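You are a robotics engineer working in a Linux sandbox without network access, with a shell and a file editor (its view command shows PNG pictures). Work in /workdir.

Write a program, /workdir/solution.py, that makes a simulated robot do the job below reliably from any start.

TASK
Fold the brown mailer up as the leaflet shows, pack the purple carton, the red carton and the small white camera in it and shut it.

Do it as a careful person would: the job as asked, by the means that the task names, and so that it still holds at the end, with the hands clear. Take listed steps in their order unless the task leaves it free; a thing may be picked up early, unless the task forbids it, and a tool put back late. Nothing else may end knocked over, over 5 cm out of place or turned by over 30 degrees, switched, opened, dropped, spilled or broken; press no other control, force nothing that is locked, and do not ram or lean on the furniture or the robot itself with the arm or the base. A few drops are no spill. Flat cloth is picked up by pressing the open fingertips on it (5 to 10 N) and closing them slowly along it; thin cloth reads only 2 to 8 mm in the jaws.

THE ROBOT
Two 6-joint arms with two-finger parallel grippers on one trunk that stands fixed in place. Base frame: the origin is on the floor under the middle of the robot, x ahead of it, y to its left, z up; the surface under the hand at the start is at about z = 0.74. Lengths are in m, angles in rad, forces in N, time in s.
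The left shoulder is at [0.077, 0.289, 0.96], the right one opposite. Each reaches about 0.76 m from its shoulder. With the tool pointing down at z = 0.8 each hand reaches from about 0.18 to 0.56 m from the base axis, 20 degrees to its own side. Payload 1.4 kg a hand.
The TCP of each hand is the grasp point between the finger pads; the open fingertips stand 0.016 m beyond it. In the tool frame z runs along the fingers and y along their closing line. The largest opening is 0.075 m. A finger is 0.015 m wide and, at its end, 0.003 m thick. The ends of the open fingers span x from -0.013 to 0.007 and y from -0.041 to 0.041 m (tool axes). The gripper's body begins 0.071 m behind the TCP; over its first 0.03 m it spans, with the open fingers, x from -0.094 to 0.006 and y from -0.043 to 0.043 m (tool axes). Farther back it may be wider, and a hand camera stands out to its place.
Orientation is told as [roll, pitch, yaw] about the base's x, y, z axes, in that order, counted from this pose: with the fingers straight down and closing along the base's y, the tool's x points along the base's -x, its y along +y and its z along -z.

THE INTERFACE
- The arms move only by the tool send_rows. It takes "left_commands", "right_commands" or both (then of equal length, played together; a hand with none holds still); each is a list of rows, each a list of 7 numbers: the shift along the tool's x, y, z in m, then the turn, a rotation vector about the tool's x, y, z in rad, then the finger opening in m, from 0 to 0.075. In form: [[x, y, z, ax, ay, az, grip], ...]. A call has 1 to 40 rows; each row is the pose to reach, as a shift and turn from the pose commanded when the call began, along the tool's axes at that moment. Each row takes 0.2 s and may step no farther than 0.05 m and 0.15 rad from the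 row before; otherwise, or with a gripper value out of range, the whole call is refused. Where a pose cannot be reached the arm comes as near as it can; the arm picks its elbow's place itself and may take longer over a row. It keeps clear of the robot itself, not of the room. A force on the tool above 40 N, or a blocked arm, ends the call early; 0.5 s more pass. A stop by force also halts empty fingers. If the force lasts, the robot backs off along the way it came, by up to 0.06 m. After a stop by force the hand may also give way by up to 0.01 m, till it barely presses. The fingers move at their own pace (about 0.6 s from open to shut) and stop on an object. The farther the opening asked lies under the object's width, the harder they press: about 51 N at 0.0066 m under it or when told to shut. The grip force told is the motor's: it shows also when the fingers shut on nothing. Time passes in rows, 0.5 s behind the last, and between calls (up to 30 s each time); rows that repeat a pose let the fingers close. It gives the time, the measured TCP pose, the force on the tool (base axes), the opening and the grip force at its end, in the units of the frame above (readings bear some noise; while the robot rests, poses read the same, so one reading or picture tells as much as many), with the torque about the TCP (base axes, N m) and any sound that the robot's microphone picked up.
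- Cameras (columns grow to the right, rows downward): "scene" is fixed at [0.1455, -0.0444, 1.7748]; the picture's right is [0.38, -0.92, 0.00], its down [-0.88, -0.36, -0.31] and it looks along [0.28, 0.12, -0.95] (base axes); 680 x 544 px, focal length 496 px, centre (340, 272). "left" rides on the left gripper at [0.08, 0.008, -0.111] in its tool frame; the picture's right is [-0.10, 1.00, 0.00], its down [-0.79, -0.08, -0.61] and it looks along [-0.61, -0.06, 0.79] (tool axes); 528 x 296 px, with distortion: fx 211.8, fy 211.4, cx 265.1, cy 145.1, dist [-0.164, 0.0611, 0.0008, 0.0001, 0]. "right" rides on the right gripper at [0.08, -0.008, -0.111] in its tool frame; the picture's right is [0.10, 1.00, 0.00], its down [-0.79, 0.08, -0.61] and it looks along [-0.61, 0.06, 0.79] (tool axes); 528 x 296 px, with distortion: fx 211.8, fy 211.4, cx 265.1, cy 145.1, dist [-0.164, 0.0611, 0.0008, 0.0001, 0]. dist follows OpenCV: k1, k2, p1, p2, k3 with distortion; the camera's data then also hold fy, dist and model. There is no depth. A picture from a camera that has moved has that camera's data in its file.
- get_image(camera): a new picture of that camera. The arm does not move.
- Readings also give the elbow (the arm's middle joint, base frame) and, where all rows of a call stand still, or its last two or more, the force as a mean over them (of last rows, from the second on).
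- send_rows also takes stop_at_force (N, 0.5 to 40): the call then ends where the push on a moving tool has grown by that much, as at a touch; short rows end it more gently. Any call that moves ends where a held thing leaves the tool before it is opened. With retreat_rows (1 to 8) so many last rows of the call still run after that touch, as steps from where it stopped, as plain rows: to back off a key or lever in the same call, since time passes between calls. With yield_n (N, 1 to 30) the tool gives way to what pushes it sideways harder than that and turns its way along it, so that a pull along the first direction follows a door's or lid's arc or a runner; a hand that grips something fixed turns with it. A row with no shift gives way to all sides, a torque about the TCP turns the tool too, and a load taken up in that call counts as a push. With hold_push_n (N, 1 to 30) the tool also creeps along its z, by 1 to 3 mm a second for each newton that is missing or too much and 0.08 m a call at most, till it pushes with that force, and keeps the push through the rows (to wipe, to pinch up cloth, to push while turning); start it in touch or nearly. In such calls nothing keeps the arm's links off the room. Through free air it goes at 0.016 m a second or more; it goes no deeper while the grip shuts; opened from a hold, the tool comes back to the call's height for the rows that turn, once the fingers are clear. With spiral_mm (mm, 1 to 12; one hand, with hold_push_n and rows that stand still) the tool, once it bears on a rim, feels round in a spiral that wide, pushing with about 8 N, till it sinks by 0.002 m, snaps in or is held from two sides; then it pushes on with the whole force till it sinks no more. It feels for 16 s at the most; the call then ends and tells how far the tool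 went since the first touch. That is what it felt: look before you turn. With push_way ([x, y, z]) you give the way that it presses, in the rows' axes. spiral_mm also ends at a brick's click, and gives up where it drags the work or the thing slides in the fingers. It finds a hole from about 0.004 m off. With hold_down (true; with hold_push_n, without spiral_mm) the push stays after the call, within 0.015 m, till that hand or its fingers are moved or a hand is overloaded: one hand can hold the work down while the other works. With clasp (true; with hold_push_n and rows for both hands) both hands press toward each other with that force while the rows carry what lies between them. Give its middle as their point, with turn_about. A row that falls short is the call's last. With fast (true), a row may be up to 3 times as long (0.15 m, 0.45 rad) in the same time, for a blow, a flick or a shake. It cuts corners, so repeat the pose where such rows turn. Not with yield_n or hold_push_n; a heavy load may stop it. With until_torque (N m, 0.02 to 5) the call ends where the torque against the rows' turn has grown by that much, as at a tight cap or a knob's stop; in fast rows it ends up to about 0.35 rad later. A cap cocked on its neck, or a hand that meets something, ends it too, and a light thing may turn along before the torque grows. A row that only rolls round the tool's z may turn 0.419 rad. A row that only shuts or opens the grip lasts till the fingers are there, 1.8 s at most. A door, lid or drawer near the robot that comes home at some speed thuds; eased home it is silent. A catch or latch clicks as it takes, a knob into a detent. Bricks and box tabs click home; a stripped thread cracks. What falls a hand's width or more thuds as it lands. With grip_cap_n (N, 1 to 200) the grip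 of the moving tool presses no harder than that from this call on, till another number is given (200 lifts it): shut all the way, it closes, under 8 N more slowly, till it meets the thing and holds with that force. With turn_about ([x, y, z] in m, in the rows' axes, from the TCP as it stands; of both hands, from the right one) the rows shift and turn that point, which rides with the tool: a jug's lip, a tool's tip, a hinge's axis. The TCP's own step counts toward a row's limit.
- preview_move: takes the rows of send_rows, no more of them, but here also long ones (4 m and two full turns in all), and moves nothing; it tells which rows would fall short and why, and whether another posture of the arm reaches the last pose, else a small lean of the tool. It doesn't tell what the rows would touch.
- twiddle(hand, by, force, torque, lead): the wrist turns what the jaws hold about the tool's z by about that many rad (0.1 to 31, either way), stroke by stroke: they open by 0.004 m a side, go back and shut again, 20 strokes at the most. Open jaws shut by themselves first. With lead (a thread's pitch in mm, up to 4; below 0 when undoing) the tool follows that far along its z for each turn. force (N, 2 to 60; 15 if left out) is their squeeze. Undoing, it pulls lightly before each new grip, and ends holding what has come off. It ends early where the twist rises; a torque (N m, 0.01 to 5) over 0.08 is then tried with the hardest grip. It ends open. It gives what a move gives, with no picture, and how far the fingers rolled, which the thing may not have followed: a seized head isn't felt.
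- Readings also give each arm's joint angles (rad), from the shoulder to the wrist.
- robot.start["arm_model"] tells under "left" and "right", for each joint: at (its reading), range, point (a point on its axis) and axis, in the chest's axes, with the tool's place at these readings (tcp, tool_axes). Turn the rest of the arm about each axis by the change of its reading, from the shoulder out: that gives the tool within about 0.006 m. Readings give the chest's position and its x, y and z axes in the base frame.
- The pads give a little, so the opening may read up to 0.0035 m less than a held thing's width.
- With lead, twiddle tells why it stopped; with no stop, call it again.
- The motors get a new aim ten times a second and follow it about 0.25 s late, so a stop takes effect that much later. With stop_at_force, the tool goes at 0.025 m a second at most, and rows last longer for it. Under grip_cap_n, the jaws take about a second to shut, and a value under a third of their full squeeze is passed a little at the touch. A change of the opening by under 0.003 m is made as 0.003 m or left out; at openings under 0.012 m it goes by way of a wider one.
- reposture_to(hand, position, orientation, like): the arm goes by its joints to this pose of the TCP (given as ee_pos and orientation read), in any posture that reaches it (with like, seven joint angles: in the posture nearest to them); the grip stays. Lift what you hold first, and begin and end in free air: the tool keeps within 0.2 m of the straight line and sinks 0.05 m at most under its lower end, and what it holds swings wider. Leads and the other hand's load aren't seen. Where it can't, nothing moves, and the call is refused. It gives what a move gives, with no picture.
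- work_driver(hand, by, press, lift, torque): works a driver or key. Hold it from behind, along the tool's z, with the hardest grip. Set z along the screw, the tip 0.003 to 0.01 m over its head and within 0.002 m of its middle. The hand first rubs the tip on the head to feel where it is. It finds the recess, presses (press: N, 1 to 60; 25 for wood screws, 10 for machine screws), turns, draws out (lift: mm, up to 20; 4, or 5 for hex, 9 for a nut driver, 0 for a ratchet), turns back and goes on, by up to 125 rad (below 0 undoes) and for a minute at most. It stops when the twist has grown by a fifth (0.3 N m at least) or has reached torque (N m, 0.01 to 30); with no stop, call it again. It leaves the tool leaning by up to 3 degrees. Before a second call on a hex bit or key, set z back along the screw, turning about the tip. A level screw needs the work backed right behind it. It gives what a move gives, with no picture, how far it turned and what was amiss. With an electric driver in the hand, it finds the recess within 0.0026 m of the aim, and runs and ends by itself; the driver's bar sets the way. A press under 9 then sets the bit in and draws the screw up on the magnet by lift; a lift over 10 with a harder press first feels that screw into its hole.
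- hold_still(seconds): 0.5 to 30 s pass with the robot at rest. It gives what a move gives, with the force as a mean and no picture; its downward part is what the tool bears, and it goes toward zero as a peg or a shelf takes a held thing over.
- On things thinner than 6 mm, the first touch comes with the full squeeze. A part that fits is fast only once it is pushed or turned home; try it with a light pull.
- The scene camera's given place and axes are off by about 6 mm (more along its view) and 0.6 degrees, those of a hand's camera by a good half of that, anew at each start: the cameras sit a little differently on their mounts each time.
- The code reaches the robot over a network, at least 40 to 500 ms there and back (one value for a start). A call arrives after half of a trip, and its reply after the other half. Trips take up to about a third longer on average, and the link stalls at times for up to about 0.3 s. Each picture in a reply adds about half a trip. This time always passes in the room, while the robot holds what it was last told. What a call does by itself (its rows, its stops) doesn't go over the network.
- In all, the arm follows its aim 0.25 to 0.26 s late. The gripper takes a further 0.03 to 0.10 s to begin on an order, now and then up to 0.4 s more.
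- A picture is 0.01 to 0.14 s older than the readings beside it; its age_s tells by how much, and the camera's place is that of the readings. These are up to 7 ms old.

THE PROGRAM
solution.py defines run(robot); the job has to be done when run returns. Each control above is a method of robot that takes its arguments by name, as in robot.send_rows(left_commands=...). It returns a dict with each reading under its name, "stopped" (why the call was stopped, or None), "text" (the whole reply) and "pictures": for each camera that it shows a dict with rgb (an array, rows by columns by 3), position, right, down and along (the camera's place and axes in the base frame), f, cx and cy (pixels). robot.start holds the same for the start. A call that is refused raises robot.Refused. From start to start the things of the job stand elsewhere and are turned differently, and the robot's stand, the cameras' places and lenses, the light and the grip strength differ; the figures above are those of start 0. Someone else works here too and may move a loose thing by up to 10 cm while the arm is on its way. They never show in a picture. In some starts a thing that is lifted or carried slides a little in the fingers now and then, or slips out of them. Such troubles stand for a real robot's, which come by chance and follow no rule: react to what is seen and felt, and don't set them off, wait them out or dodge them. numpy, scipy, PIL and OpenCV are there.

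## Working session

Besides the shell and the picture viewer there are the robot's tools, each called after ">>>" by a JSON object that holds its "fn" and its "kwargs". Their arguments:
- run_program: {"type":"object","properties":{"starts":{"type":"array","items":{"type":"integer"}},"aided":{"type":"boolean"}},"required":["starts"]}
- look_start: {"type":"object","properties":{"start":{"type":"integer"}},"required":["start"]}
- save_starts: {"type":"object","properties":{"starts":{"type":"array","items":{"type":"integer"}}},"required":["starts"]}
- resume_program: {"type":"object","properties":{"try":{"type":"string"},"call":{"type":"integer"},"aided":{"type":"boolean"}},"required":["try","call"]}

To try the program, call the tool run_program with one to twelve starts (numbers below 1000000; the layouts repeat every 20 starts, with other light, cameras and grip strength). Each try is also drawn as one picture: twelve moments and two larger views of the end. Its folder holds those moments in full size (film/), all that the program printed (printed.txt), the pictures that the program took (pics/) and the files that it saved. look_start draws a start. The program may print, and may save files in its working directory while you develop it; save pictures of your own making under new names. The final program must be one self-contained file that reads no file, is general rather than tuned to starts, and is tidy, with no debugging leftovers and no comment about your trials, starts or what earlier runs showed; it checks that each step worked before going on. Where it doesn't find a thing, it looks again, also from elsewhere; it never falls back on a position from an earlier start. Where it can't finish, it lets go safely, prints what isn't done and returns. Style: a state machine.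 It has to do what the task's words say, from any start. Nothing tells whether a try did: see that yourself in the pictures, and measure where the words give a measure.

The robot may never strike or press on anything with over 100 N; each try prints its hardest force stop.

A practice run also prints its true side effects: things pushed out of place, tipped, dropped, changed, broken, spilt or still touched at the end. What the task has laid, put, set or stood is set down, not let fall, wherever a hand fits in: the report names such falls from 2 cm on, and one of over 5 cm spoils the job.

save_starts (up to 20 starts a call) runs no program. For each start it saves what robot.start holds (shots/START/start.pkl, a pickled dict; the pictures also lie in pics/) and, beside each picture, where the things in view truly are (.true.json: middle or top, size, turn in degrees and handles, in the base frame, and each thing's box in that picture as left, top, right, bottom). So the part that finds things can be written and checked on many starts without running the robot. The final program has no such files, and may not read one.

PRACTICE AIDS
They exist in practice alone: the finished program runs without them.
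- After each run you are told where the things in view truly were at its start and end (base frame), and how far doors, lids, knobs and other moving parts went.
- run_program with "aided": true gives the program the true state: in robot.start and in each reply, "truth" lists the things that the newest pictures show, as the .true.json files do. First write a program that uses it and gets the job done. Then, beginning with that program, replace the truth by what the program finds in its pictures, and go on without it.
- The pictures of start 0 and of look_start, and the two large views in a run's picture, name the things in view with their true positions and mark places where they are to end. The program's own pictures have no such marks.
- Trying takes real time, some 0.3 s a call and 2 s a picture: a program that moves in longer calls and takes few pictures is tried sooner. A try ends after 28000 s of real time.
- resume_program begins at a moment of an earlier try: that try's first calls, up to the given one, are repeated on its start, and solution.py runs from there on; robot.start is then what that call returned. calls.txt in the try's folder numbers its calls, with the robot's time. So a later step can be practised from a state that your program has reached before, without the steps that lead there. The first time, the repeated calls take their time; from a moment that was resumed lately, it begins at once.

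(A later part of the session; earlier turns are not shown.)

View /workdir/tmp/a.png

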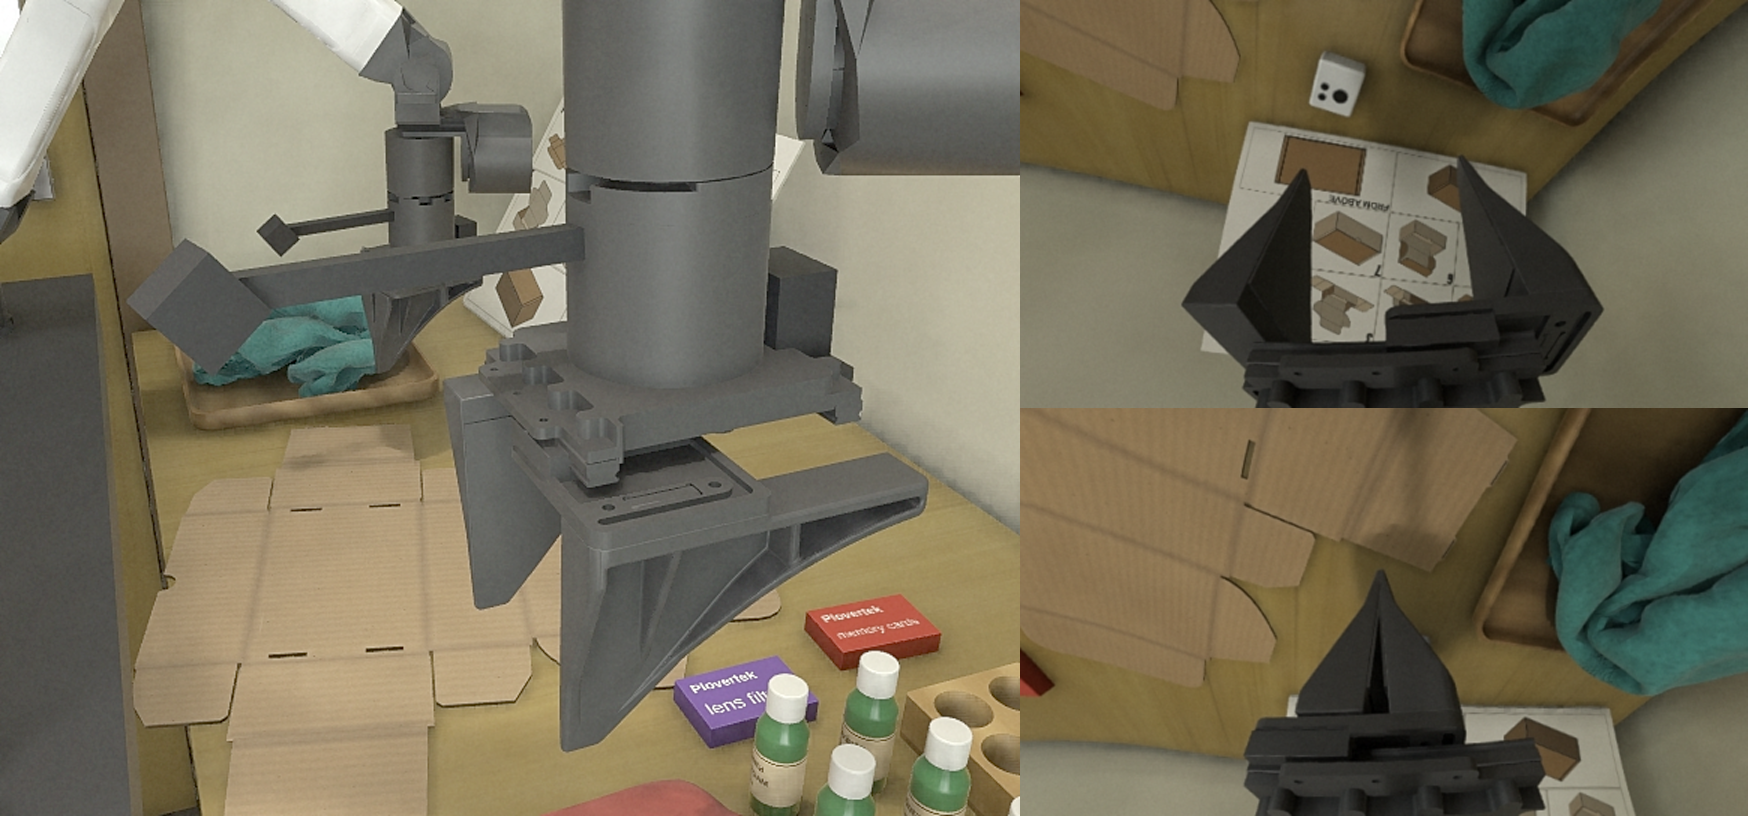

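```bash
cd /workdir; cat > dev/lib1.py <<'E'
import time, pickle, json
import numpy as np, cv2
from scipy.spatial.transform import Rotation as Rot
np.set_printoptions(precision=4,suppress=True,linewidth=200)
R0=np.diag([-1.,1.,-1.])
HANDS=('left','right')
def ori2R(o): return Rot.from_euler('xyz',o).as_matrix()@R0
def R2ori(R): return Rot.from_matrix(R@R0).as_euler('xyz')
def rv2R(v): return cv2.Rodrigues(np.asarray(v,float))[0]
def R2rv(R): return Rot.from_matrix(R).as_rotvec()
def Rz(a): return rv2R([0,0,a])
def Rx(a): return rv2R([a,0,0])
def Ry(a): return rv2R([0,a,0])
D=np.pi/180
J=[0,1,3,4,5,6]
class Arm:
    def __init__(s,m,chest):
        s.at=np.array(m['at'])[J]; s.rng=np.array(m['range'])[J]
        s.pt=np.array(m['point'])[J]+chest; s.ax=np.array(m['axis'])[J]
        s.ax/=np.linalg.norm(s.ax,axis=1)[:,None]
        s.tcp=np.array(m['tcp'])+chest
        u,_,v=np.linalg.svd(np.array(m['tool_axes']).T); s.R=u@v
    def fk(s,q,full=False):
        R=np.eye(3); t=np.zeros(3); P=[];A=[]
        for i in range(6):
            P.append(R@s.pt[i]+t); A.append(R@s.ax[i])
            Ri=rv2R(s.ax[i]*(q[i]-s.at[i]))
            t=t+R@(s.pt[i]-Ri@s.pt[i]); R=R@Ri
        p=R@s.tcp+t; R=R@s.R
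        if full: return p,R,np.array(P),np.array(A)
        return p,R
    def jac(s,q):
        p,R,P,A=s.fk(q,True)
        return p,R,np.vstack([np.cross(A,p-P).T,A.T])
    def ik(s,p,R,q0=None):
        q=np.array(s.at if q0 is None else q0,float)
        for _ in range(60):
            pp,RR,Jm=s.jac(q)
            e=np.r_[p-pp,R2rv(R@RR.T)]
            if np.linalg.norm(e)<1e-5: break
            dq=np.linalg.solve(Jm.T@Jm+1e-5*np.eye(6),Jm.T@e)
            q+=dq*min(1,0.4/np.abs(dq).max())
        m=np.minimum(q-s.rng[:,0],s.rng[:,1]-q).min()
        return q,(m if np.linalg.norm(e)<1e-3 else -9)
class Rob:
    def __init__(s,robot):
        s.r=robot; s.last=robot.start
        s.p={h:np.array(robot.start[h+'_ee_pos']) for h in HANDS}
        s.R={h:ori2R(robot.start[h+'_orientation']) for h in HANDS}
        s.g={h:robot.start[h+'_grip_width'] for h in HANDS}
        am=robot.start.get('arm_model') or ARM_MODEL
        s.arm={h:Arm(am[h],np.array([0,0,0.96])) for h in HANDS}
        s.log=[]; s.tr={}; s.upd(robot.start)
    def upd(s,r):
        t=r.get('truth') or []
        for th in t: s.tr[th['name'].replace('brown mailer ','')]=th
    def q(s,h): return np.array(s.last[h+'_joint angles'])[J]
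    def pos(s,h): return np.array(s.last[h+'_ee_pos'])
    def rot(s,h): return ori2R(s.last[h+'_orientation'])
    def path(s,kw={},hold=0,step=0.04,rstep=0.12,quiet=False,**tg):
        """tg: hand -> list of (p,R,g) way points"""
        m=max(len(w) for w in tg.values())
        rows={h:[] for h in tg}; cur={h:(s.p[h],s.R[h]) for h in tg}
        for k in range(m):
            w={h:tg[h][min(k,len(tg[h])-1)] for h in tg}
            n=1
            for h,(p,R,g) in w.items():
                n=max(n,int(np.ceil(np.linalg.norm(np.array(p)-cur[h][0])/step-1e-6)),int(np.ceil(np.linalg.norm(R2rv(cur[h][1].T@R))/rstep-1e-6)))
            for h,(p,R,g) in w.items():
                p0,Ra=cur[h]; rv=R2rv(Ra.T@R)
                for i in range(n):
                    f=(i+1)/n; rows[h].append((p0+f*(np.array(p)-p0),Ra@rv2R(rv*f),g))
                cur[h]=(np.array(p,float),R)
        for h in tg:
            rows[h]+=[rows[h][-1]]*hold
            q=s.q(h)
            for i,(p,R,g) in enumerate(rows[h]):
                q,mm=s.arm[h].ik(p,R,q)
                if mm<0.0: print('!! IK',h,i,p,R2ori(R),q,mm); break
        N=len(next(iter(rows.values())))
        for i0 in range(0,N,40):
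            a={}
            for h in tg:
                ch=rows[h][i0:i0+40]
                a[h+'_commands']=[[float(x) for x in (*(s.R[h].T@(p-s.p[h])),*R2rv(s.R[h].T@R),g)] for p,R,g in ch]
                s.p[h],s.R[h],s.g[h]=ch[-1]
            s.last=s.r.send_rows(**a,**kw); s.upd(s.last)
            extra={k:v for k,v in s.last.items() if not(k.startswith(('left','right','chest')) or k in('text','t','truth','pictures','stopped'))}
            if not quiet or s.last['stopped']:
                print('t=%.1f'%s.last['t'],'rows',N,s.last['stopped'] or '',extra or '')
                for h in tg: print('  ',h,'cmd',s.p[h],'err',np.round((s.pos(h)-s.p[h])*1000,1),'rot',np.round(R2rv(s.rot(h)@s.R[h].T)/D,1),'F',s.last[h+'_ft_force'],'w',s.last[h+'_grip_width'])
            if s.last['stopped']:
                for h in tg: s.p[h]=s.pos(h); s.R[h]=s.rot(h)
                break
        return s.last
    def go(s,kw={},hold=0,step=0.04,rstep=0.12,quiet=False,**tg):
        return s.path(kw,hold,step,rstep,quiet,**{h:[w] for h,w in tg.items()})
    def img(s,cam,tag=None):
        r=s.r.get_image(camera=cam); s.upd(r)
        pic=r['pictures'][cam]
        s.log.append(dict(cam=cam,tag=tag,pic=pic,last={k:v for k,v in s.last.items() if k not in('pictures','text')},truth=r.get('truth'),cmd={h:(s.p[h].copy(),s.R[h].copy()) for h in HANDS}))
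        return pic
    def angles(s,cams=('scene',)):
        seen={}
        for c in cams:
            r=s.r.get_image(camera=c); s.upd(r)
            for th in r.get('truth') or []: seen[th['name'].replace('brown mailer ','')]=th
        m=seen.get('brown mailer',{})
        print('   ANG',m.get('centre'),m.get('yaw'),m.get('tilt'),{k:t['now'] for k,t in seen.items() if 'now' in t and abs(t['now'])>=1},'unseen',[k for k,t in s.tr.items() if 'now' in t and k not in seen])
    def save(s): pickle.dump(s.log,open('log.pkl','wb'))
E
python3 - <<'E'
import pickle
d=pickle.load(open('/workdir/shots/0/start.pkl','rb'))
open('/workdir/dev/lib1.py','a').write('ARM_MODEL='+repr(d['arm_model'])+'\n')
E
cat > dev/e2.py <<'E'
def run(robot):
    b=Rob(robot)
    park={'left':([0.2,0.5,1.0],ori2R([0,0,0.5]),0.075),'right':([0.2,-0.5,1.0],ori2R([0,0,-0.5]),0.075)}
    b.go(**park)
    b.img('scene')
    m=b.tr['brown mailer']; c=np.array(m['centre']); yaw=(m['yaw']+90)*D
    for h,sg in(('left',1),('right',-1)):
        for (u,v,z,pit,yw) in [(0.0,0.1,0.93,0,0),(0.0,0.0,0.87,0,0),(-0.05,0.05,0.85,0.3,0),(-0.03,0.15,0.83,0.3,-0.3),(0.08,0.15,0.83,0.3,0.3),(0.1,0.0,0.85,0,0),(0.2,0.05,0.85,0,0),(0.2,0.05,0.90,-0.3,0),(0.05,0.05,0.85,0,-0.8),(0.05,0.05,0.85,0,0.8),(0.0,0.05,0.80,0,0),(0.0,0.1,0.93,0,0)]:
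            p=c+Rz(yaw)@[u,sg*v,0]; p[2]=z
            b.go(**{h:(p,ori2R([0,pit,yaw+sg*yw]),0.075)},hold=1)
            b.img(h)
        b.go(**{h:park[h]})
    b.save()
E
cat dev/lib1.py dev/e2.py > solution.py
```

```text
(no output)
```

>>> {"fn": "run_program", "kwargs": {"starts": [16,8,9], "aided": true}}

```text
start 16: the program ran to its end; ended at 67 s after 52 calls; force stops 0; side effects: none; picture: runs/003_start16/film.png
truly, at the start (base frame, m): brown mailer middle [0.357, 0.079, 0.741], turned -91.0 degrees; purple carton middle [0.481, -0.14, 0.748], turned -76.0 degrees; brown mailer inside top [0.361, 0.079, 0.743], turned -91.0 degrees; red carton middle [0.599, -0.141, 0.748], turned -76.0 degrees; small white camera middle [0.5, 0.323, 0.754], turned -99.0 degrees; travel bottle middle [0.445, -0.336, 0.782], turned -90.0 degrees; brown mailer left outer wall middle [0.36, 0.218, 0.741], turned to 0.0 degrees (shut 90.0, open 0.0); folded red t-shirt middle [0.303, -0.308, 0.771], turned -89.0 degrees; brown mailer left wall top middle [0.361, 0.257, 0.741], turned to 0.0 degrees (shut 90.0, open 0.0); brown mailer left front ear middle [0.265, 0.209, 0.741], turned to -0.0 degrees (shut 90.0, open 0.0); brown mailer left inner wall middle [0.362, 0.295, 0.741], turned to 0.0 degrees (shut 90.0, open 0.0); folded yellow t-shirt middle [0.301, -0.305, 0.75], turned -91.0 degrees; travel bottle middle [0.503, -0.336, 0.782], turned -65.0 degrees; brown mailer left back ear middle [0.456, 0.204, 0.741], turned to 0.0 degrees (shut 90.0, open 0.0); travel bottle middle [0.445, -0.278, 0.782], turned -65.0 degrees; brown mailer front wall middle [0.26, 0.082, 0.741], turned to 0.0 degrees (shut 90.0, open 0.0)
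truly, at the end (base frame, m): brown mailer middle [0.357, 0.079, 0.741], turned -91.0 degrees; purple carton middle [0.481, -0.14, 0.748], turned -76.0 degrees; brown mailer inside top [0.361, 0.079, 0.743], turned -91.0 degrees; red carton middle [0.599, -0.141, 0.748], turned -76.0 degrees; small white camera middle [0.5, 0.323, 0.754], turned -99.0 degrees; folded red t-shirt middle [0.303, -0.308, 0.771], turned -89.0 degrees; folded yellow t-shirt middle [0.301, -0.305, 0.75], turned -91.0 degrees; teal t-shirt middle [0.324, 0.493, 0.775], its own corners (two of the hem, then the upper outer ends) [[0.317, 0.566, 0.746], [0.301, 0.538, 0.745], [0.34, 0.434, 0.748], [0.284, 0.589, 0.745]], the middle of its top edge [0.34, 0.542, 0.788], 20% lying open; laundry tray middle [0.305, 0.5, 0.751], turned -90.0 degrees; brown mailer right front ear middle [0.258, -0.046, 0.741], turned to -0.0 degrees (shut 90.0, open 0.0); brown mailer right inner wall middle [0.351, -0.137, 0.741], turned to 0.0 degrees (shut 90.0, open 0.0); brown mailer right wall top middle [0.352, -0.099, 0.741], turned to 0.0 degrees (shut 90.0, open 0.0); brown mailer right outer wall middle [0.353, -0.06, 0.741], turned to 0.0 degrees (shut 90.0, open 0.0); travel bottle middle [0.445, -0.22, 0.782], turned -115.0 degrees; travel bottle middle [0.445, -0.278, 0.782], turned -65.0 degrees; travel bottle middle [0.445, -0.336, 0.782], turned -90.0 degrees
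truly, parts that move: brown mailer left outer wall turns from 90 (shut) to 0 (open) degrees: 0 at the start, 0 to 0 on the way, 0 at the end; brown mailer left wall top turns from 90 (shut) to 0 (open) degrees: 0 at the start, 0 to 0 on the way, 0 at the end; brown mailer left front ear turns from 90 (shut) to 0 (open) degrees: -0 at the start, -0 to -0 on the way, -0 at the end; brown mailer left inner wall turns from 90 (shut) to 0 (open) degrees: 0 at the start, 0 to 0 on the way, 0 at the end; brown mailer left back ear turns from 90 (shut) to 0 (open) degrees: 0 at the start, 0 to 0 on the way, 0 at the end; brown mailer front wall turns from 90 (shut) to 0 (open) degrees: 0 at the start, 0 to 0 on the way, 0 at the end; brown mailer back wall turns from 90 (shut) to 0 (open) degrees: -0 at the start, -0 to -0 on the way, -0 at the end; brown mailer left lid wing turns from 90 (shut) to 0 (open) degrees: 0 at the start, 0 to 0 on the way, 0 at the end
   ] err [-61.2 -30.3   1. ] rot [-0.3 -0.7  0.5] F [0.3, 0.7, 0.5] w 0.075
t=32.2 rows 5  
   left cmd [0.3587 0.179  0.93  ] err [-68.2 -25.5  -8.3] rot [ 0.6  0.7 -0.1] F [0.2, -0.9, -0.7] w 0.075
t=35.5 rows 10  
   left cmd [0.2 0.5 1. ] err [-67.  -31.3  -4.4] rot [ 0.4  0.2 -0.1] F [0.3, -1.4, -2.7] w 0.075
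t=39.1 rows 14  
   right cmd [ 0.3553 -0.021   0.93  ] err [-0.3 -0.6  0.9] rot [ 0.3 -0.1  0.1] F [-4.1, -3.3, -1.5] w 0.075
t=41.0 rows 4  
   right cmd [0.357 0.079 0.87 ] err [ 0.4 -3.2  1.9] rot [0.2 0.1 0.1] F [-3.9, -4.6, -0.7] w 0.075
t=43.0 rows 4  
   right cmd [0.3061 0.0299 0.85  ] err [-2.7 -1.1 -3.5] rot [-0.9  0.4 -0. ] F [3.5, 3.7, -0.3] w 0.075
t=45.0 rows 4  
   right cmd [ 0.3244 -0.0705  0.83  ] err [-2.4  2.7 -1.7] rot [-0.2  0.8 -0.2] F [3.5, 2.7, -0.9] w 0.075
t=47.4 rows 6  
   right cmd [ 0.4344 -0.0724  0.83  ] err [2.4 2.1 1.2] rot [ 0.4 -1.8  0.6] F [-2.9, -1.0, -1.5] w 0.075
!! IK right 0 [ 0.44  -0.035  0.835] [ 0.0087  0.2252 -0.2407] [0.491  1.2699 0.4589 1.5759 1.4145 0.7201] -9
t=48.8 rows 5  
   right cmd [0.457  0.0773 0.85  ] err [ -12.5 -140.4  -17. ] rot [  4.5  13.4 -15.9] F [-4.1, -1.2, -0.1] w 0.075
!! IK right 0 [0.49 0.06 0.85] [ 0.      0.     -0.0175] [0.6485 1.1614 0.62   1.3582 1.5707 0.6664] -9
t=50.1 rows 4  
   right cmd [0.5561 0.0255 0.85  ] err [-106.4  -90.3  -20.8] rot [  4.8  12.9 -15.6] F [-4.0, -1.7, -1.4] w 0.075
!! IK right 0 [0.5561 0.0255 0.8667] [ 0.     -0.1    -0.0175] [0.5558 1.1462 0.597  1.3133 1.6248 0.5714] -9
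t=52.2 rows 4  
   right cmd [0.5561 0.0255 0.9   ] err [-103.7 -103.5  -29.6] rot [  3.1  16.7 -16. ] F [3.6, 1.7, 0.4] w 0.075
!! IK right 0 [0.5373 0.0258 0.8938] [-0.0137 -0.2638  0.0856] [0.6031 1.2992 0.146  1.4722 1.7122 0.5035] -9
t=55.1 rows 9  
   right cmd [0.4061 0.0281 0.85  ] err [-100.5  -57.4   15. ] rot [  2.3  15.5 -17. ] F [1.9, 1.3, 0.2] w 0.075
!! IK right 0 [0.4061 0.0281 0.85  ] [0.     0.     0.6683] [0.7511 1.3085 0.2558 1.5773 1.5708 0.083 ] -9
t=59.3 rows 15  
   right cmd [0.4061 0.0281 0.85  ] err [-104.   -53.6   16. ] rot [  2.7  16.1 -15.5] F [2.6, 1.5, 0.6] w 0.075
t=62.1 rows 8  
   right cmd [0.3561 0.029  0.8   ] err [-107.9  -37.8   38.7] rot [  3.2  14.6 -16.8] F [0.7, -0.3, 1.8] w 0.075
t=64.3 rows 5  
   right cmd [ 0.3553 -0.021   0.93  ] err [-92.2 -45.   24.4] rot [  2.5  16.4 -16.3] F [-0.6, 0.6, -0.9] w 0.075
t=66.5 rows 13  
   right cmd [ 0.2 -0.5  1. ] err [-23.3 289.   -8.6] rot [ 5.7 14.5  1.8] F [2.0, 1.7, 0.3] w 0.075

start 8: the program ran to its end; ended at 74 s after 52 calls; force stops 0; side effects: none; picture: runs/003_start8/film.png
truly, at the start (base frame, m): brown mailer middle [0.334, 0.05, 0.741], turned -90.0 degrees; purple carton middle [0.536, -0.157, 0.748], turned -86.0 degrees; brown mailer inside top [0.338, 0.05, 0.743], turned -90.0 degrees; red carton middle [0.661, -0.133, 0.748], turned -118.0 degrees; small white camera middle [0.477, 0.287, 0.754], turned -95.0 degrees; brown mailer left outer wall middle [0.333, 0.189, 0.741], turned to 0.0 degrees (shut 90.0, open 0.0); brown mailer left wall top middle [0.333, 0.228, 0.741], turned to 0.0 degrees (shut 90.0, open 0.0); brown mailer left back ear middle [0.429, 0.178, 0.741], turned to 0.0 degrees (shut 90.0, open 0.0);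 brown mailer left inner wall middle [0.332, 0.266, 0.741], turned to 0.0 degrees (shut 90.0, open 0.0); brown mailer left front ear middle [0.237, 0.177, 0.741], turned to -0.0 degrees (shut 90.0, open 0.0); brown mailer back wall middle [0.431, 0.05, 0.741], turned to -0.0 degrees (shut 90.0, open 0.0); brown mailer right wall top middle [0.335, -0.128, 0.741], turned to 0.0 degrees (shut 90.0, open 0.0); brown mailer right outer wall middle [0.335, -0.089, 0.741], turned to 0.0 degrees (shut 90.0, open 0.0); brown mailer right inner wall middle [0.335, -0.166, 0.741], turned to 0.0 degrees (shut 90.0, open 0.0); brown mailer left lid wing middle [0.526, 0.17, 0.741], turned to 0.0 degrees (shut 90.0, open 0.0); brown mailer front wall middle [0.237, 0.049, 0.741], turned to 0.0 degrees (shut 90.0, open 0.0)
truly, at the end (base frame, m): brown mailer middle [0.334, 0.05, 0.741], turned -90.0 degrees; purple carton middle [0.536, -0.157, 0.748], turned -86.0 degrees; brown mailer inside top [0.338, 0.05, 0.743], turned -90.0 degrees; red carton middle [0.661, -0.133, 0.748], turned -118.0 degrees; small white camera middle [0.477, 0.287, 0.754], turned -95.0 degrees; folded red t-shirt middle [0.353, -0.308, 0.771], turned -89.0 degrees; folded yellow t-shirt middle [0.351, -0.305, 0.75], turned -91.0 degrees; brown mailer right front ear middle [0.239, -0.078, 0.741], turned to -0.0 degrees (shut 90.0, open 0.0); brown mailer right inner wall middle [0.335, -0.166, 0.741], turned to 0.0 degrees (shut 90.0, open 0.0); teal t-shirt middle [0.374, 0.493, 0.775], its own corners (two of the hem, then the upper outer ends) [[0.367, 0.566, 0.746], [0.351, 0.538, 0.745], [0.39, 0.434, 0.748], [0.334, 0.589, 0.745]], the middle of its top edge [0.39, 0.542, 0.788], 20% lying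 open; brown mailer right wall top middle [0.335, -0.128, 0.741], turned to 0.0 degrees (shut 90.0, open 0.0); laundry tray middle [0.355, 0.5, 0.751], turned -90.0 degrees; brown mailer right outer wall middle [0.335, -0.089, 0.741], turned to 0.0 degrees (shut 90.0, open 0.0); brown mailer left inner wall middle [0.332, 0.266, 0.741], turned to 0.0 degrees (shut 90.0, open 0.0); brown mailer front wall middle [0.237, 0.049, 0.741], turned to 0.0 degrees (shut 90.0, open 0.0); brown mailer left wall top middle [0.333, 0.228, 0.741], turned to 0.0 degrees (shut 90.0, open 0.0)
truly, parts that move: brown mailer left outer wall turns from 90 (shut) to 0 (open) degrees: 0 at the start, 0 to 0 on the way, 0 at the end; brown mailer left wall top turns from 90 (shut) to 0 (open) degrees: 0 at the start, 0 to 0 on the way, 0 at the end; brown mailer left back ear turns from 90 (shut) to 0 (open) degrees: 0 at the start, 0 to 0 on the way, 0 at the end; brown mailer left inner wall turns from 90 (shut) to 0 (open) degrees: 0 at the start, 0 to 0 on the way, 0 at the end; brown mailer left front ear turns from 90 (shut) to 0 (open) degrees: -0 at the start, -0 to -0 on the way, -0 at the end; brown mailer back wall turns from 90 (shut) to 0 (open) degrees: -0 at the start, -0 to -0 on the way, -0 at the end; brown mailer right wall top turns from 90 (shut) to 0 (open) degrees: 0 at the start, 0 to 0 on the way, 0 at the end; brown mailer right outer wall turns from 90 (shut) to 0 (open) degrees: 0 at the start, 0 to 0 on the way, 0 at the end
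s 15  
   left cmd [0.384 0.1   0.85 ] err [-50.6 -24.4  -2.8] rot [ 0.6  0.4 -0.5] F [1.1, -1.1, -0.9] w 0.0752
t=33.2 rows 8  
   left cmd [0.334 0.1   0.8  ] err [-46.2 -24.9   3.8] rot [-0.4 -0.8  0.6] F [1.5, -0.6, -0.1] w 0.0752
t=35.7 rows 5  
   left cmd [0.334 0.15  0.93 ] err [-52.9 -25.   -6.7] rot [ 0.6  0.5 -0. ] F [-0.3, -0.8, -1.7] w 0.0752
t=39.1 rows 10  
   left cmd [0.2 0.5 1. ] err [-51.7 -23.6  -3.1] rot [0.4 0.  0.1] F [-1.0, -2.4, -0.7] w 0.0752
t=42.6 rows 13  
   right cmd [ 0.334 -0.05   0.93 ] err [-1.4 -2.6  1.3] rot [ 0.3 -0.2  0. ] F [-3.1, -2.3, -0.4] w 0.0752
t=44.9 rows 4  
   right cmd [0.334 0.05  0.87 ] err [ 1.1 -1.1  4.5] rot [ 0.5 -0.1  0. ] F [-2.0, -3.3, -1.9] w 0.0752
t=47.1 rows 4  
   right cmd [0.284 0.    0.85 ] err [ 1.5  1.  -3. ] rot [-0.5 -0.2  0.3] F [0.9, 1.9, -0.3] w 0.0752
t=49.4 rows 4  
   right cmd [ 0.304 -0.1    0.83 ] err [-0.9  0.5 -2.5] rot [-0.5  0.8 -0.1] F [1.2, 1.7, -0.1] w 0.0752
t=52.0 rows 6  
   right cmd [ 0.414 -0.1    0.83 ] err [-1.3 -0.8  2.1] rot [ 0.2 -0.8  1. ] F [-3.8, -0.3, -0.4] w 0.0752
!! IK right 2 [0.429  0.0125 0.845 ] [ 0.0085  0.0748 -0.0742] [ 0.6254  1.5099 -0.1154  1.7985  1.5162  0.6985] -9
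t=54.1 rows 5  
   right cmd [0.434 0.05  0.85 ] err [ -7.5 -46.3  -0.7] rot [ 1.8  4.6 -5. ] F [-3.1, -1.6, -0.6] w 0.0752
!! IK right 0 [0.4673 0.0333 0.85  ] [ 0.  0. -0.] [0.6362 1.2481 0.417  1.4761 1.5708 0.6362] -9
t=55.8 rows 4  
   right cmd [0.534 0.    0.85 ] err [-106.4    3.3   -4.9] rot [ 1.6  4.6 -4.9] F [-1.2, -1.5, 0.0] w 0.0752
!! IK right 0 [0.534  0.     0.8667] [ 0.  -0.1 -0. ] [0.5394 1.2257 0.408  1.4215 1.6221 0.5372] -9
t=58.0 rows 4  
   right cmd [0.534 0.    0.9  ] err [-101.4   -3.4  -14.2] rot [ 0.5  5.6 -5. ] F [4.1, 1.3, 0.7] w 0.0752
!! IK right 0 [0.5152 0.     0.8938] [-0.0137 -0.2638  0.1031] [0.5871 1.2721 0.163  1.4778 1.7046 0.4705] -9
t=61.3 rows 9  
   right cmd [0.384 0.    0.85 ] err [-100.2   10.1    1.4] rot [ 0.2  4.7 -5.8] F [0.9, 0.9, 0.0] w 0.0752
t=65.8 rows 15  
   right cmd [0.384 0.    0.85 ] err [-102.7   13.1    0.4] rot [ 0.4  4.9 -4.6] F [0.9, 0.6, -0.6] w 0.0752
t=68.8 rows 8  
   right cmd [0.334 0.    0.8  ] err [-103.3   18.7   14. ] rot [ 1.3  4.4 -5.7] F [0.8, -0.5, 1.1] w 0.0752
t=71.3 rows 5  
   right cmd [ 0.334 -0.05   0.93 ] err [-99.6  16.1   0.1] rot [ 0.4  5.2 -5.2] F [0.1, -0.1, -0.5] w 0.0752
t=74.1 rows 12  
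   right cmd [ 0.2 -0.5  1. ] err [-47.3 245.8 -24.8] rot [1.8 4.2 8.9] F [1.6, 0.7, 0.1] w 0.0752

start 9: the program ran to its end; ended at 83 s after 52 calls; force stops 0; side effects: none; picture: runs/003_start9/film.png
truly, at the start (base frame, m): brown mailer middle [0.437, -0.04, 0.741], turned -84.0 degrees; purple carton middle [0.578, -0.237, 0.748], turned -86.0 degrees; brown mailer inside top [0.441, -0.039, 0.743], turned -84.0 degrees; red carton middle [0.672, -0.231, 0.748], turned -88.0 degrees; small white camera middle [0.602, 0.203, 0.754], turned -58.0 degrees; brown mailer right front ear middle [0.356, -0.177, 0.741], turned to -0.0 degrees (shut 90.0, open 0.0); brown mailer left front ear middle [0.329, 0.077, 0.741], turned to -0.0 degrees (shut 90.0, open 0.0); brown mailer right outer wall middle [0.452, -0.178, 0.741], turned to 0.0 degrees (shut 90.0, open 0.0); brown mailer right wall top middle [0.456, -0.216, 0.741], turned to 0.0 degrees (shut 90.0, open 0.0); brown mailer left wall top middle [0.418, 0.137, 0.741], turned to 0.0 degrees (shut 90.0, open 0.0); brown mailer left outer wall middle [0.423, 0.099, 0.741], turned to 0.0 degrees (shut 90.0, open 0.0); brown mailer left inner wall middle [0.414, 0.175, 0.741], turned to 0.0 degrees (shut 90.0, open 0.0); brown mailer right inner wall middle [0.46, -0.254, 0.741], turned to 0.0 degrees (shut 90.0, open 0.0); brown mailer front wall middle [0.341, -0.05, 0.741], turned to 0.0 degrees (shut 90.0, open 0.0); folded red t-shirt middle [0.403, -0.408, 0.771], turned -89.0 degrees; folded yellow t-shirt middle [0.401, -0.405, 0.75], turned -91.0 degrees
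truly, at the end (base frame, m): brown mailer middle [0.437, -0.04, 0.741], turned -84.0 degrees; purple carton middle [0.578, -0.237, 0.748], turned -86.0 degrees; brown mailer inside top [0.441, -0.039, 0.743], turned -84.0 degrees; red carton middle [0.672, -0.231, 0.748], turned -88.0 degrees; small white camera middle [0.602, 0.203, 0.754], turned -58.0 degrees; folded red t-shirt middle [0.403, -0.408, 0.771], turned -89.0 degrees; teal t-shirt middle [0.424, 0.393, 0.775], its own corners (two of the hem, then the upper outer ends) [[0.417, 0.466, 0.746], [0.401, 0.438, 0.745], [0.44, 0.334, 0.748], [0.384, 0.489, 0.745]], the middle of its top edge [0.44, 0.442, 0.788], 20% lying open; folded yellow t-shirt middle [0.401, -0.405, 0.75], turned -91.0 degrees; laundry tray middle [0.405, 0.4, 0.751], turned -90.0 degrees; travel bottle middle [0.545, -0.436, 0.782], turned -90.0 degrees; travel bottle middle [0.545, -0.378, 0.782], turned -65.0 degrees; travel bottle middle [0.603, -0.436, 0.782], turned -65.0 degrees
truly, parts that move: brown mailer right front ear turns from 90 (shut) to 0 (open) degrees: -0 at the start, -0 to -0 on the way, -0 at the end; brown mailer left front ear turns from 90 (shut) to 0 (open) degrees: -0 at the start, -0 to -0 on the way, -0 at the end; brown mailer right outer wall turns from 90 (shut) to 0 (open) degrees: 0 at the start, 0 to 0 on the way, 0 at the end; brown mailer right wall top turns from 90 (shut) to 0 (open) degrees: 0 at the start, 0 to 0 on the way, 0 at the end; brown mailer left wall top turns from 90 (shut) to 0 (open) degrees: 0 at the start, 0 to 0 on the way, 0 at the end; brown mailer left outer wall turns from 90 (shut) to 0 (open) degrees: 0 at the start, 0 to 0 on the way, 0 at the end; brown mailer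 left inner wall turns from 90 (shut) to 0 (open) degrees: 0 at the start, 0 to 0 on the way, 0 at the end; brown mailer right inner wall turns from 90 (shut) to 0 (open) degrees: 0 at the start, 0 to 0 on the way, 0 at the end
6.6 rows 6  {'hardest press of base, trunk or arm so far': '35 N', 'stops so far': 1}
   right cmd [ 0.5322 -0.1808  0.83  ] err [-83.4  -9.2  -0.4] rot [-0.7 -1.5 27.8] F [-3.0, 0.0, 0.3] w 0.075
!! IK right 0 [ 0.5333 -0.143   0.835 ] [ 0.0087  0.2252 -0.1186] [ 0.2585  1.5374 -0.048   1.8584  1.4804  0.3687] -9
t=59.4 rows 5  {'the left forearm leant on something, up to 4 N': '', 'hardest press of base, trunk or arm so far': '35 N', 'stops so far': 1}
   right cmd [ 0.5365 -0.0295  0.85  ] err [-157.3  -24.6   -9.1] rot [-0.5  0.6 27.6] F [2.6, 2.4, -0.5] w 0.075
!! IK right 0 [ 0.5713 -0.0426  0.85  ] [0.     0.     0.1047] [0.441  1.2308 0.493  1.4171 1.5708 0.336 ] -9
t=61.8 rows 4  {'hardest press of base, trunk or arm so far': '35 N', 'stops so far': 1}
   right cmd [ 0.6411 -0.0688  0.85  ] err [-173.6   30.    -7.4] rot [ 0.1 -1.8 27. ] F [-1.7, -0.8, -1.1] w 0.075
!! IK right 0 [ 0.6411 -0.0688  0.8667] [-0.     -0.1     0.1047] [0.3676 1.3024 0.307  1.4347 1.5965 0.2591] -9
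t=64.3 rows 4  {'the left forearm leant on something, up to 4 N': '', 'hardest press of base, trunk or arm so far': '35 N', 'stops so far': 1}
   right cmd [ 0.6411 -0.0688  0.9   ] err [-177.4   24.2   -9.5] rot [-0.7  0.1 26.9] F [0.0, 1.3, -0.5] w 0.075
!! IK right 0 [ 0.6225 -0.0708  0.8938] [-0.0137 -0.2638  0.2078] [0.391  1.2146 0.35   1.3191 1.6318 0.177 ] -9
t=67.9 rows 9  {'hardest press of base, trunk or arm so far': '35 N', 'stops so far': 1}
   right cmd [ 0.492  -0.0845  0.85  ] err [-151.8  -44.4   -9. ] rot [-0.3 -0.  26.7] F [1.4, 1.3, -0.2] w 0.075
!! IK right 0 [ 0.492  -0.0845  0.85  ] [-0.      0.      0.7904] [ 0.4899  1.2887  0.2996  1.553   1.5708 -0.3006] -9
t=72.6 rows 15  {'hardest press of base, trunk or arm so far': '35 N', 'stops so far': 1}
   right cmd [ 0.492  -0.0845  0.85  ] err [-153.2  -40.9   -8.7] rot [-0.6  0.1 27.9] F [1.8, 1.5, 0.8] w 0.075
t=76.0 rows 8  {'hardest press of base, trunk or arm so far': '35 N', 'stops so far': 1}
   right cmd [ 0.4422 -0.0897  0.8   ] err [-143.4  -67.1   -7.6] rot [-0.5 -0.3 26.7] F [3.3, 0.6, -1.1] w 0.075
t=78.7 rows 5  {'hardest press of base, trunk or arm so far': '35 N', 'stops so far': 1}
   right cmd [ 0.4475 -0.1395  0.93  ] err [-127.   -56.5   -9.5] rot [-0.7  0.2 27.1] F [-1.4, -1.0, -1.4] w 0.075
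t=82.9 rows 12  {'hardest press of base, trunk or arm so far': '35 N', 'stops so far': 1}
   right cmd [ 0.2 -0.5  1. ] err [  67.1 -128.2   -4.8] rot [-1.  -0.7 27.2] F [-1.9, 3.2, -1.7] w 0.075
```

```bash
cd /workdir
ls runs/003_start16; grep -n "leant\|stop" runs/003_start9/printed.txt | head -8 | cut -c1-250
cat > dev/vis.py <<'E'
import numpy as np, cv2, pickle
def project(pic,P,pose=None):
    C=np.array(pic['position']); Rm=np.array([pic['right'],pic['down'],pic['along']])
    if pose is not None: C,Rm=pose
    X=(P-C)@Rm.T
    x=X[...,0]/X[...,2]; y=X[...,1]/X[...,2]
    if 'dist' in pic:
        k1,k2,p1,p2,k3=pic['dist']; r2=x*x+y*y; f=1+k1*r2+k2*r2*r2
        x,y=x*f+2*p1*x*y+p2*(r2+2*x*x),y*f+p1*(r2+2*y*y)+2*p2*x*y
    u=pic['f']*x+pic['cx']; v=pic.get('fy',pic['f'])*y+pic['cy']
    bad=X[...,2]<0.02
    return np.stack([np.where(bad,-99,u),np.where(bad,-99,v)],-1)
def rect(pic,c,yaw,res=0.0005,ur=(-0.16,0.34),vr=(-0.28,0.28),z=0.743,pose=None):
    u=np.arange(ur[1],ur[0],-res); v=np.arange(vr[1],vr[0],-res)
    V,U=np.meshgrid(v,u)
    P=np.stack([c[0]+U*np.cos(yaw)-V*np.sin(yaw),c[1]+U*np.sin(yaw)+V*np.cos(yaw),np.full_like(U,z)],-1)
    m=project(pic,P,pose).astype(np.float32)
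    return cv2.remap(pic['rgb'],m[...,0],m[...,1],cv2.INTER_CUBIC)[...,::-1].copy()
E
python3 -c "
import sys; sys.path.insert(0,'dev')
from vis import *
L=pickle.load(open('runs/003_start16/log.pkl','rb'))
a=rect(L[0]['pic'],[0.357,0.079],np.radians(-1.3),res=0.0004)
a=np.clip((a.astype(float)-60)*1.7,0,255).astype(np.uint8)
cv2.imwrite('tmp/a.png',a)
"
```

```text
calls.txt
film
film.png
log.pkl
pics
printed.txt
solution.py
1:t=2.8 rows 10  {'the left forearm leant on something, up to 31 N': '', 'hardest press of base, trunk or arm so far': '31 N'}
4:t=7.4 rows 14  {'the left forearm leant on something, up to 33 N': '', 'hardest press of base, trunk or arm so far': '33 N'}
36:t=42.9 rows 13 stopped in row 13 (left hand): the arm was blocked (forearm on something outside); the commanded pose is now the measured one {'the left forearm leant on something, up to 40 N': '', 'hardest press of base, trunk or arm so far': '35 
38:t=46.5 rows 13  {'hardest press of base, trunk or arm so far': '35 N', 'stops so far': 1}
40:t=49.1 rows 4  {'hardest press of base, trunk or arm so far': '35 N', 'stops so far': 1}
42:t=51.6 rows 4  {'hardest press of base, trunk or arm so far': '35 N', 'stops so far': 1}
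44:t=54.2 rows 4  {'the left forearm leant on something, up to 4 N': '', 'hardest press of base, trunk or arm so far': '35 N', 'stops so far': 1}
47:t=56.6 rows 6  {'hardest press of base, trunk or arm so far': '35 N', 'stops so far': 1}
```

View /workdir/tmp/a.png

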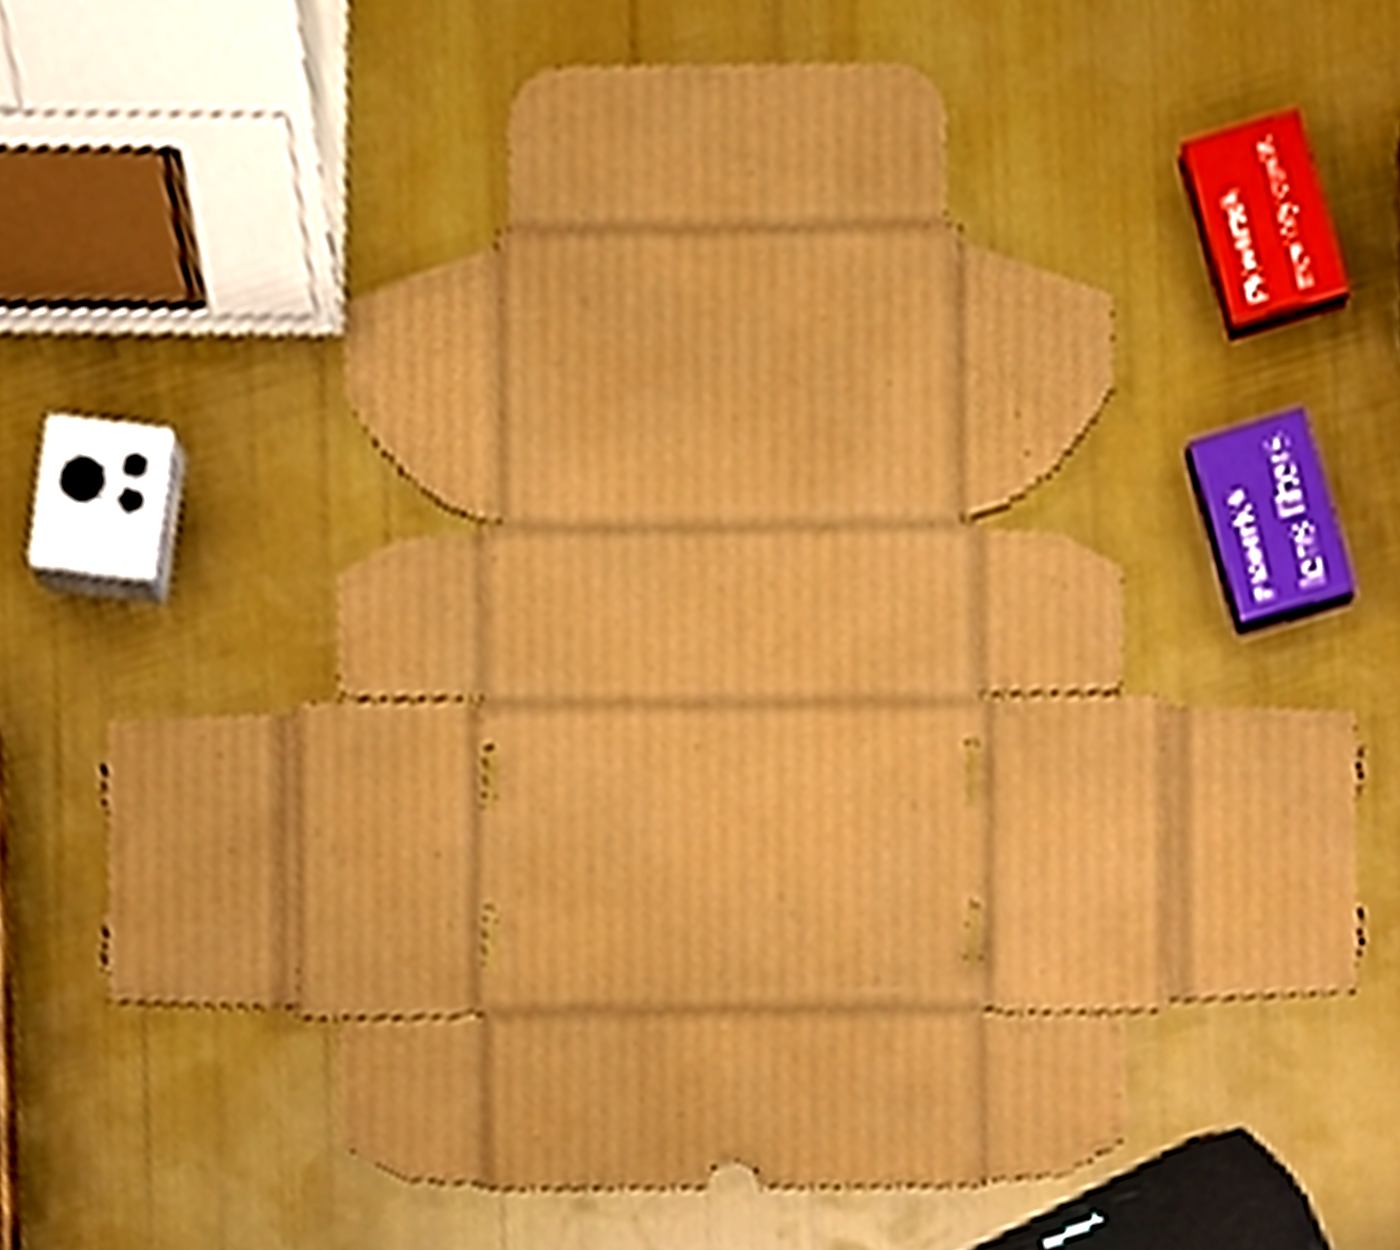

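```bash
cd /workdir
python3 - <<'E'
s=open('/workdir/dev/lib1.py').read()
s=s.replace("R0=np.diag","""import builtins
_LOG=open('out.txt','w')
def print(*a): builtins.print(*a,file=_LOG,flush=True)
R0=np.diag""",1)
s=s.replace("J=[0,1,3,4,5,6]","""J=[0,1,3,4,5,6]
def tool(az,tilt,yaw):
    return rv2R(np.array([np.sin(az*D),-np.cos(az*D),0])*tilt*D)@Rz(yaw*D)@R0
""")
open('/workdir/dev/lib1.py','w').write(s)
E
cat > dev/e3.py <<'E'
def run(robot):
    b=Rob(robot)
    m=b.tr['brown mailer']; c=np.array(m['centre']); c[2]=0.74; yaw=(m['yaw']+90)*D; M=Rz(yaw)
    def W(u,v,z): return c+M@np.array([u,v,z])/1000
    def tip(u,v,z,R,g=0.0,off=(0,0,0.016)): return (W(u,v,z)-R@np.array(off),M@R*0+R,g)
    RL=M@tool(-45,25,-45)
    b.go(left=tip(90,30,60,RL))
    for z in (15,5,0,-5,-10,-15,-20):
        b.go(left=tip(90,30,z,RL),hold=1)
    RR=M@tool(70,35,0)
    b.go(right=tip(97,-180,60,RR))
    for z in (15,5,0,-5,-10):
        b.go(right=tip(97,-180,z,RR),hold=1)
    b.img('right')
    b.go(right=tip(97,-180,-5,RR))
    for v in (-170,-160,-150,-140):
        b.go(right=tip(97,v,-5,RR),step=0.005)
        b.angles()
    b.img('right')
    for a in (10,20,30,45):
        b.go(right=tip(97,-100-40*np.cos(a*D),40*np.sin(a*D),RR),step=0.005)
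        b.angles(('scene','right'))
    b.go(right=tip(97,-180,30,RR))
    b.angles(('scene','right'))
    b.save()
E
cat dev/lib1.py dev/e3.py > solution.py
```

```text
(no output)
```

>>> {"fn": "run_program", "kwargs": {"starts": [7], "aided": true}}

```text
start 7: the program ran to its end; ended at 28 s after 40 calls; force stops 0; side effects: mailer back is still touched; picture: runs/004_start7/film.png
truly, at the start (base frame, m): brown mailer middle [0.314, -0.009, 0.741], turned -104.0 degrees; purple carton middle [0.52, -0.245, 0.748], turned -90.0 degrees; brown mailer inside top [0.318, -0.01, 0.743], turned -104.0 degrees; red carton middle [0.638, -0.212, 0.748], turned -94.0 degrees; small white camera middle [0.527, 0.215, 0.754], turned -93.0 degrees; brown mailer left outer wall middle [0.348, 0.125, 0.741], turned to 0.0 degrees (shut 90.0, open 0.0); brown mailer left front ear middle [0.252, 0.138, 0.741], turned to -0.0 degrees (shut 90.0, open 0.0); brown mailer left wall top middle [0.357, 0.163, 0.741], turned to 0.0 degrees (shut 90.0, open 0.0); brown mailer left inner wall middle [0.366, 0.2, 0.741], turned to 0.0 degrees (shut 90.0, open 0.0); brown mailer right outer wall middle [0.28, -0.144, 0.741], turned to 0.0 degrees (shut 90.0, open 0.0); brown mailer right wall top middle [0.271, -0.182, 0.741], turned to 0.0 degrees (shut 90.0, open 0.0); brown mailer left back ear middle [0.438, 0.091, 0.741], turned to 0.0 degrees (shut 90.0, open 0.0); brown mailer front wall middle [0.22, 0.014, 0.741], turned to 0.0 degrees (shut 90.0, open 0.0); brown mailer right inner wall middle [0.261, -0.219, 0.741], turned to 0.0 degrees (shut 90.0, open 0.0); brown mailer right back ear middle [0.376, -0.156, 0.741], turned to 0.0 degrees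 (shut 90.0, open 0.0); brown mailer right front ear middle [0.19, -0.11, 0.741], turned to -0.0 degrees (shut 90.0, open 0.0)
truly, at the end (base frame, m): brown mailer middle [0.314, -0.01, 0.742], turned -104.0 degrees; purple carton middle [0.52, -0.245, 0.748], turned -90.0 degrees; brown mailer inside top [0.318, -0.011, 0.743], turned -104.0 degrees; red carton middle [0.638, -0.212, 0.748], turned -94.0 degrees; small white camera middle [0.527, 0.215, 0.754], turned -93.0 degrees; brown mailer back wall middle [0.409, -0.034, 0.741], turned to -0.0 degrees (shut 90.0, open 0.0); brown mailer right back ear middle [0.376, -0.157, 0.742], turned to 0.0 degrees (shut 90.0, open 0.0); brown mailer left back ear middle [0.438, 0.09, 0.742], turned to 0.0 degrees (shut 90.0, open 0.0); brown mailer right wall top middle [0.271, -0.183, 0.742], turned to -0.0 degrees (shut 90.0, open 0.0); brown mailer right inner wall middle [0.262, -0.22, 0.742], turned to -0.0 degrees (shut 90.0, open 0.0); brown mailer right outer wall middle [0.281, -0.145, 0.742], turned to 0.0 degrees (shut 90.0, open 0.0); brown mailer lid middle [0.501, -0.057, 0.741], turned to 0.0 degrees (shut 90.0, open 0.0); brown mailer right lid wing middle [0.472, -0.172, 0.742], turned to 0.0 degrees (shut 90.0, open 0.0); brown mailer left lid wing middle [0.53, 0.058, 0.742], turned to 0.0 degrees (shut 90.0, open 0.0); brown mailer left outer wall middle [0.348, 0.125, 0.742], turned to 0.0 degrees (shut 90.0, open 0.0); brown mailer left wall top middle [0.358, 0.162, 0.742], turned to -0.0 degrees (shut 90.0, open 0.0)
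truly, parts that move: brown mailer left outer wall turns from 90 (shut) to 0 (open) degrees: 0 at the start, 0 to 0 on the way, 0 at the end; brown mailer left front ear turns from 90 (shut) to 0 (open) degrees: -0 at the start, -0 to -0 on the way, -0 at the end; brown mailer left wall top turns from 90 (shut) to 0 (open) degrees: 0 at the start, 0 to 0 on the way, -0 at the end; brown mailer left inner wall turns from 90 (shut) to 0 (open) degrees: 0 at the start, 0 to 0 on the way, -0 at the end; brown mailer right outer wall turns from 90 (shut) to 0 (open) degrees: 0 at the start, 0 to 0 on the way, 0 at the end; brown mailer right wall top turns from 90 (shut) to 0 (open) degrees: 0 at the start, 0 to 0 on the way, -0 at the end; brown mailer left back ear turns from 90 (shut) to 0 (open) degrees: 0 at the start, 0 to 0 on the way, 0 at the end; brown mailer front wall turns from 90 (shut) to 0 (open) degrees: 0 at the start, 0 to 0 on the way, -0 at the end
```

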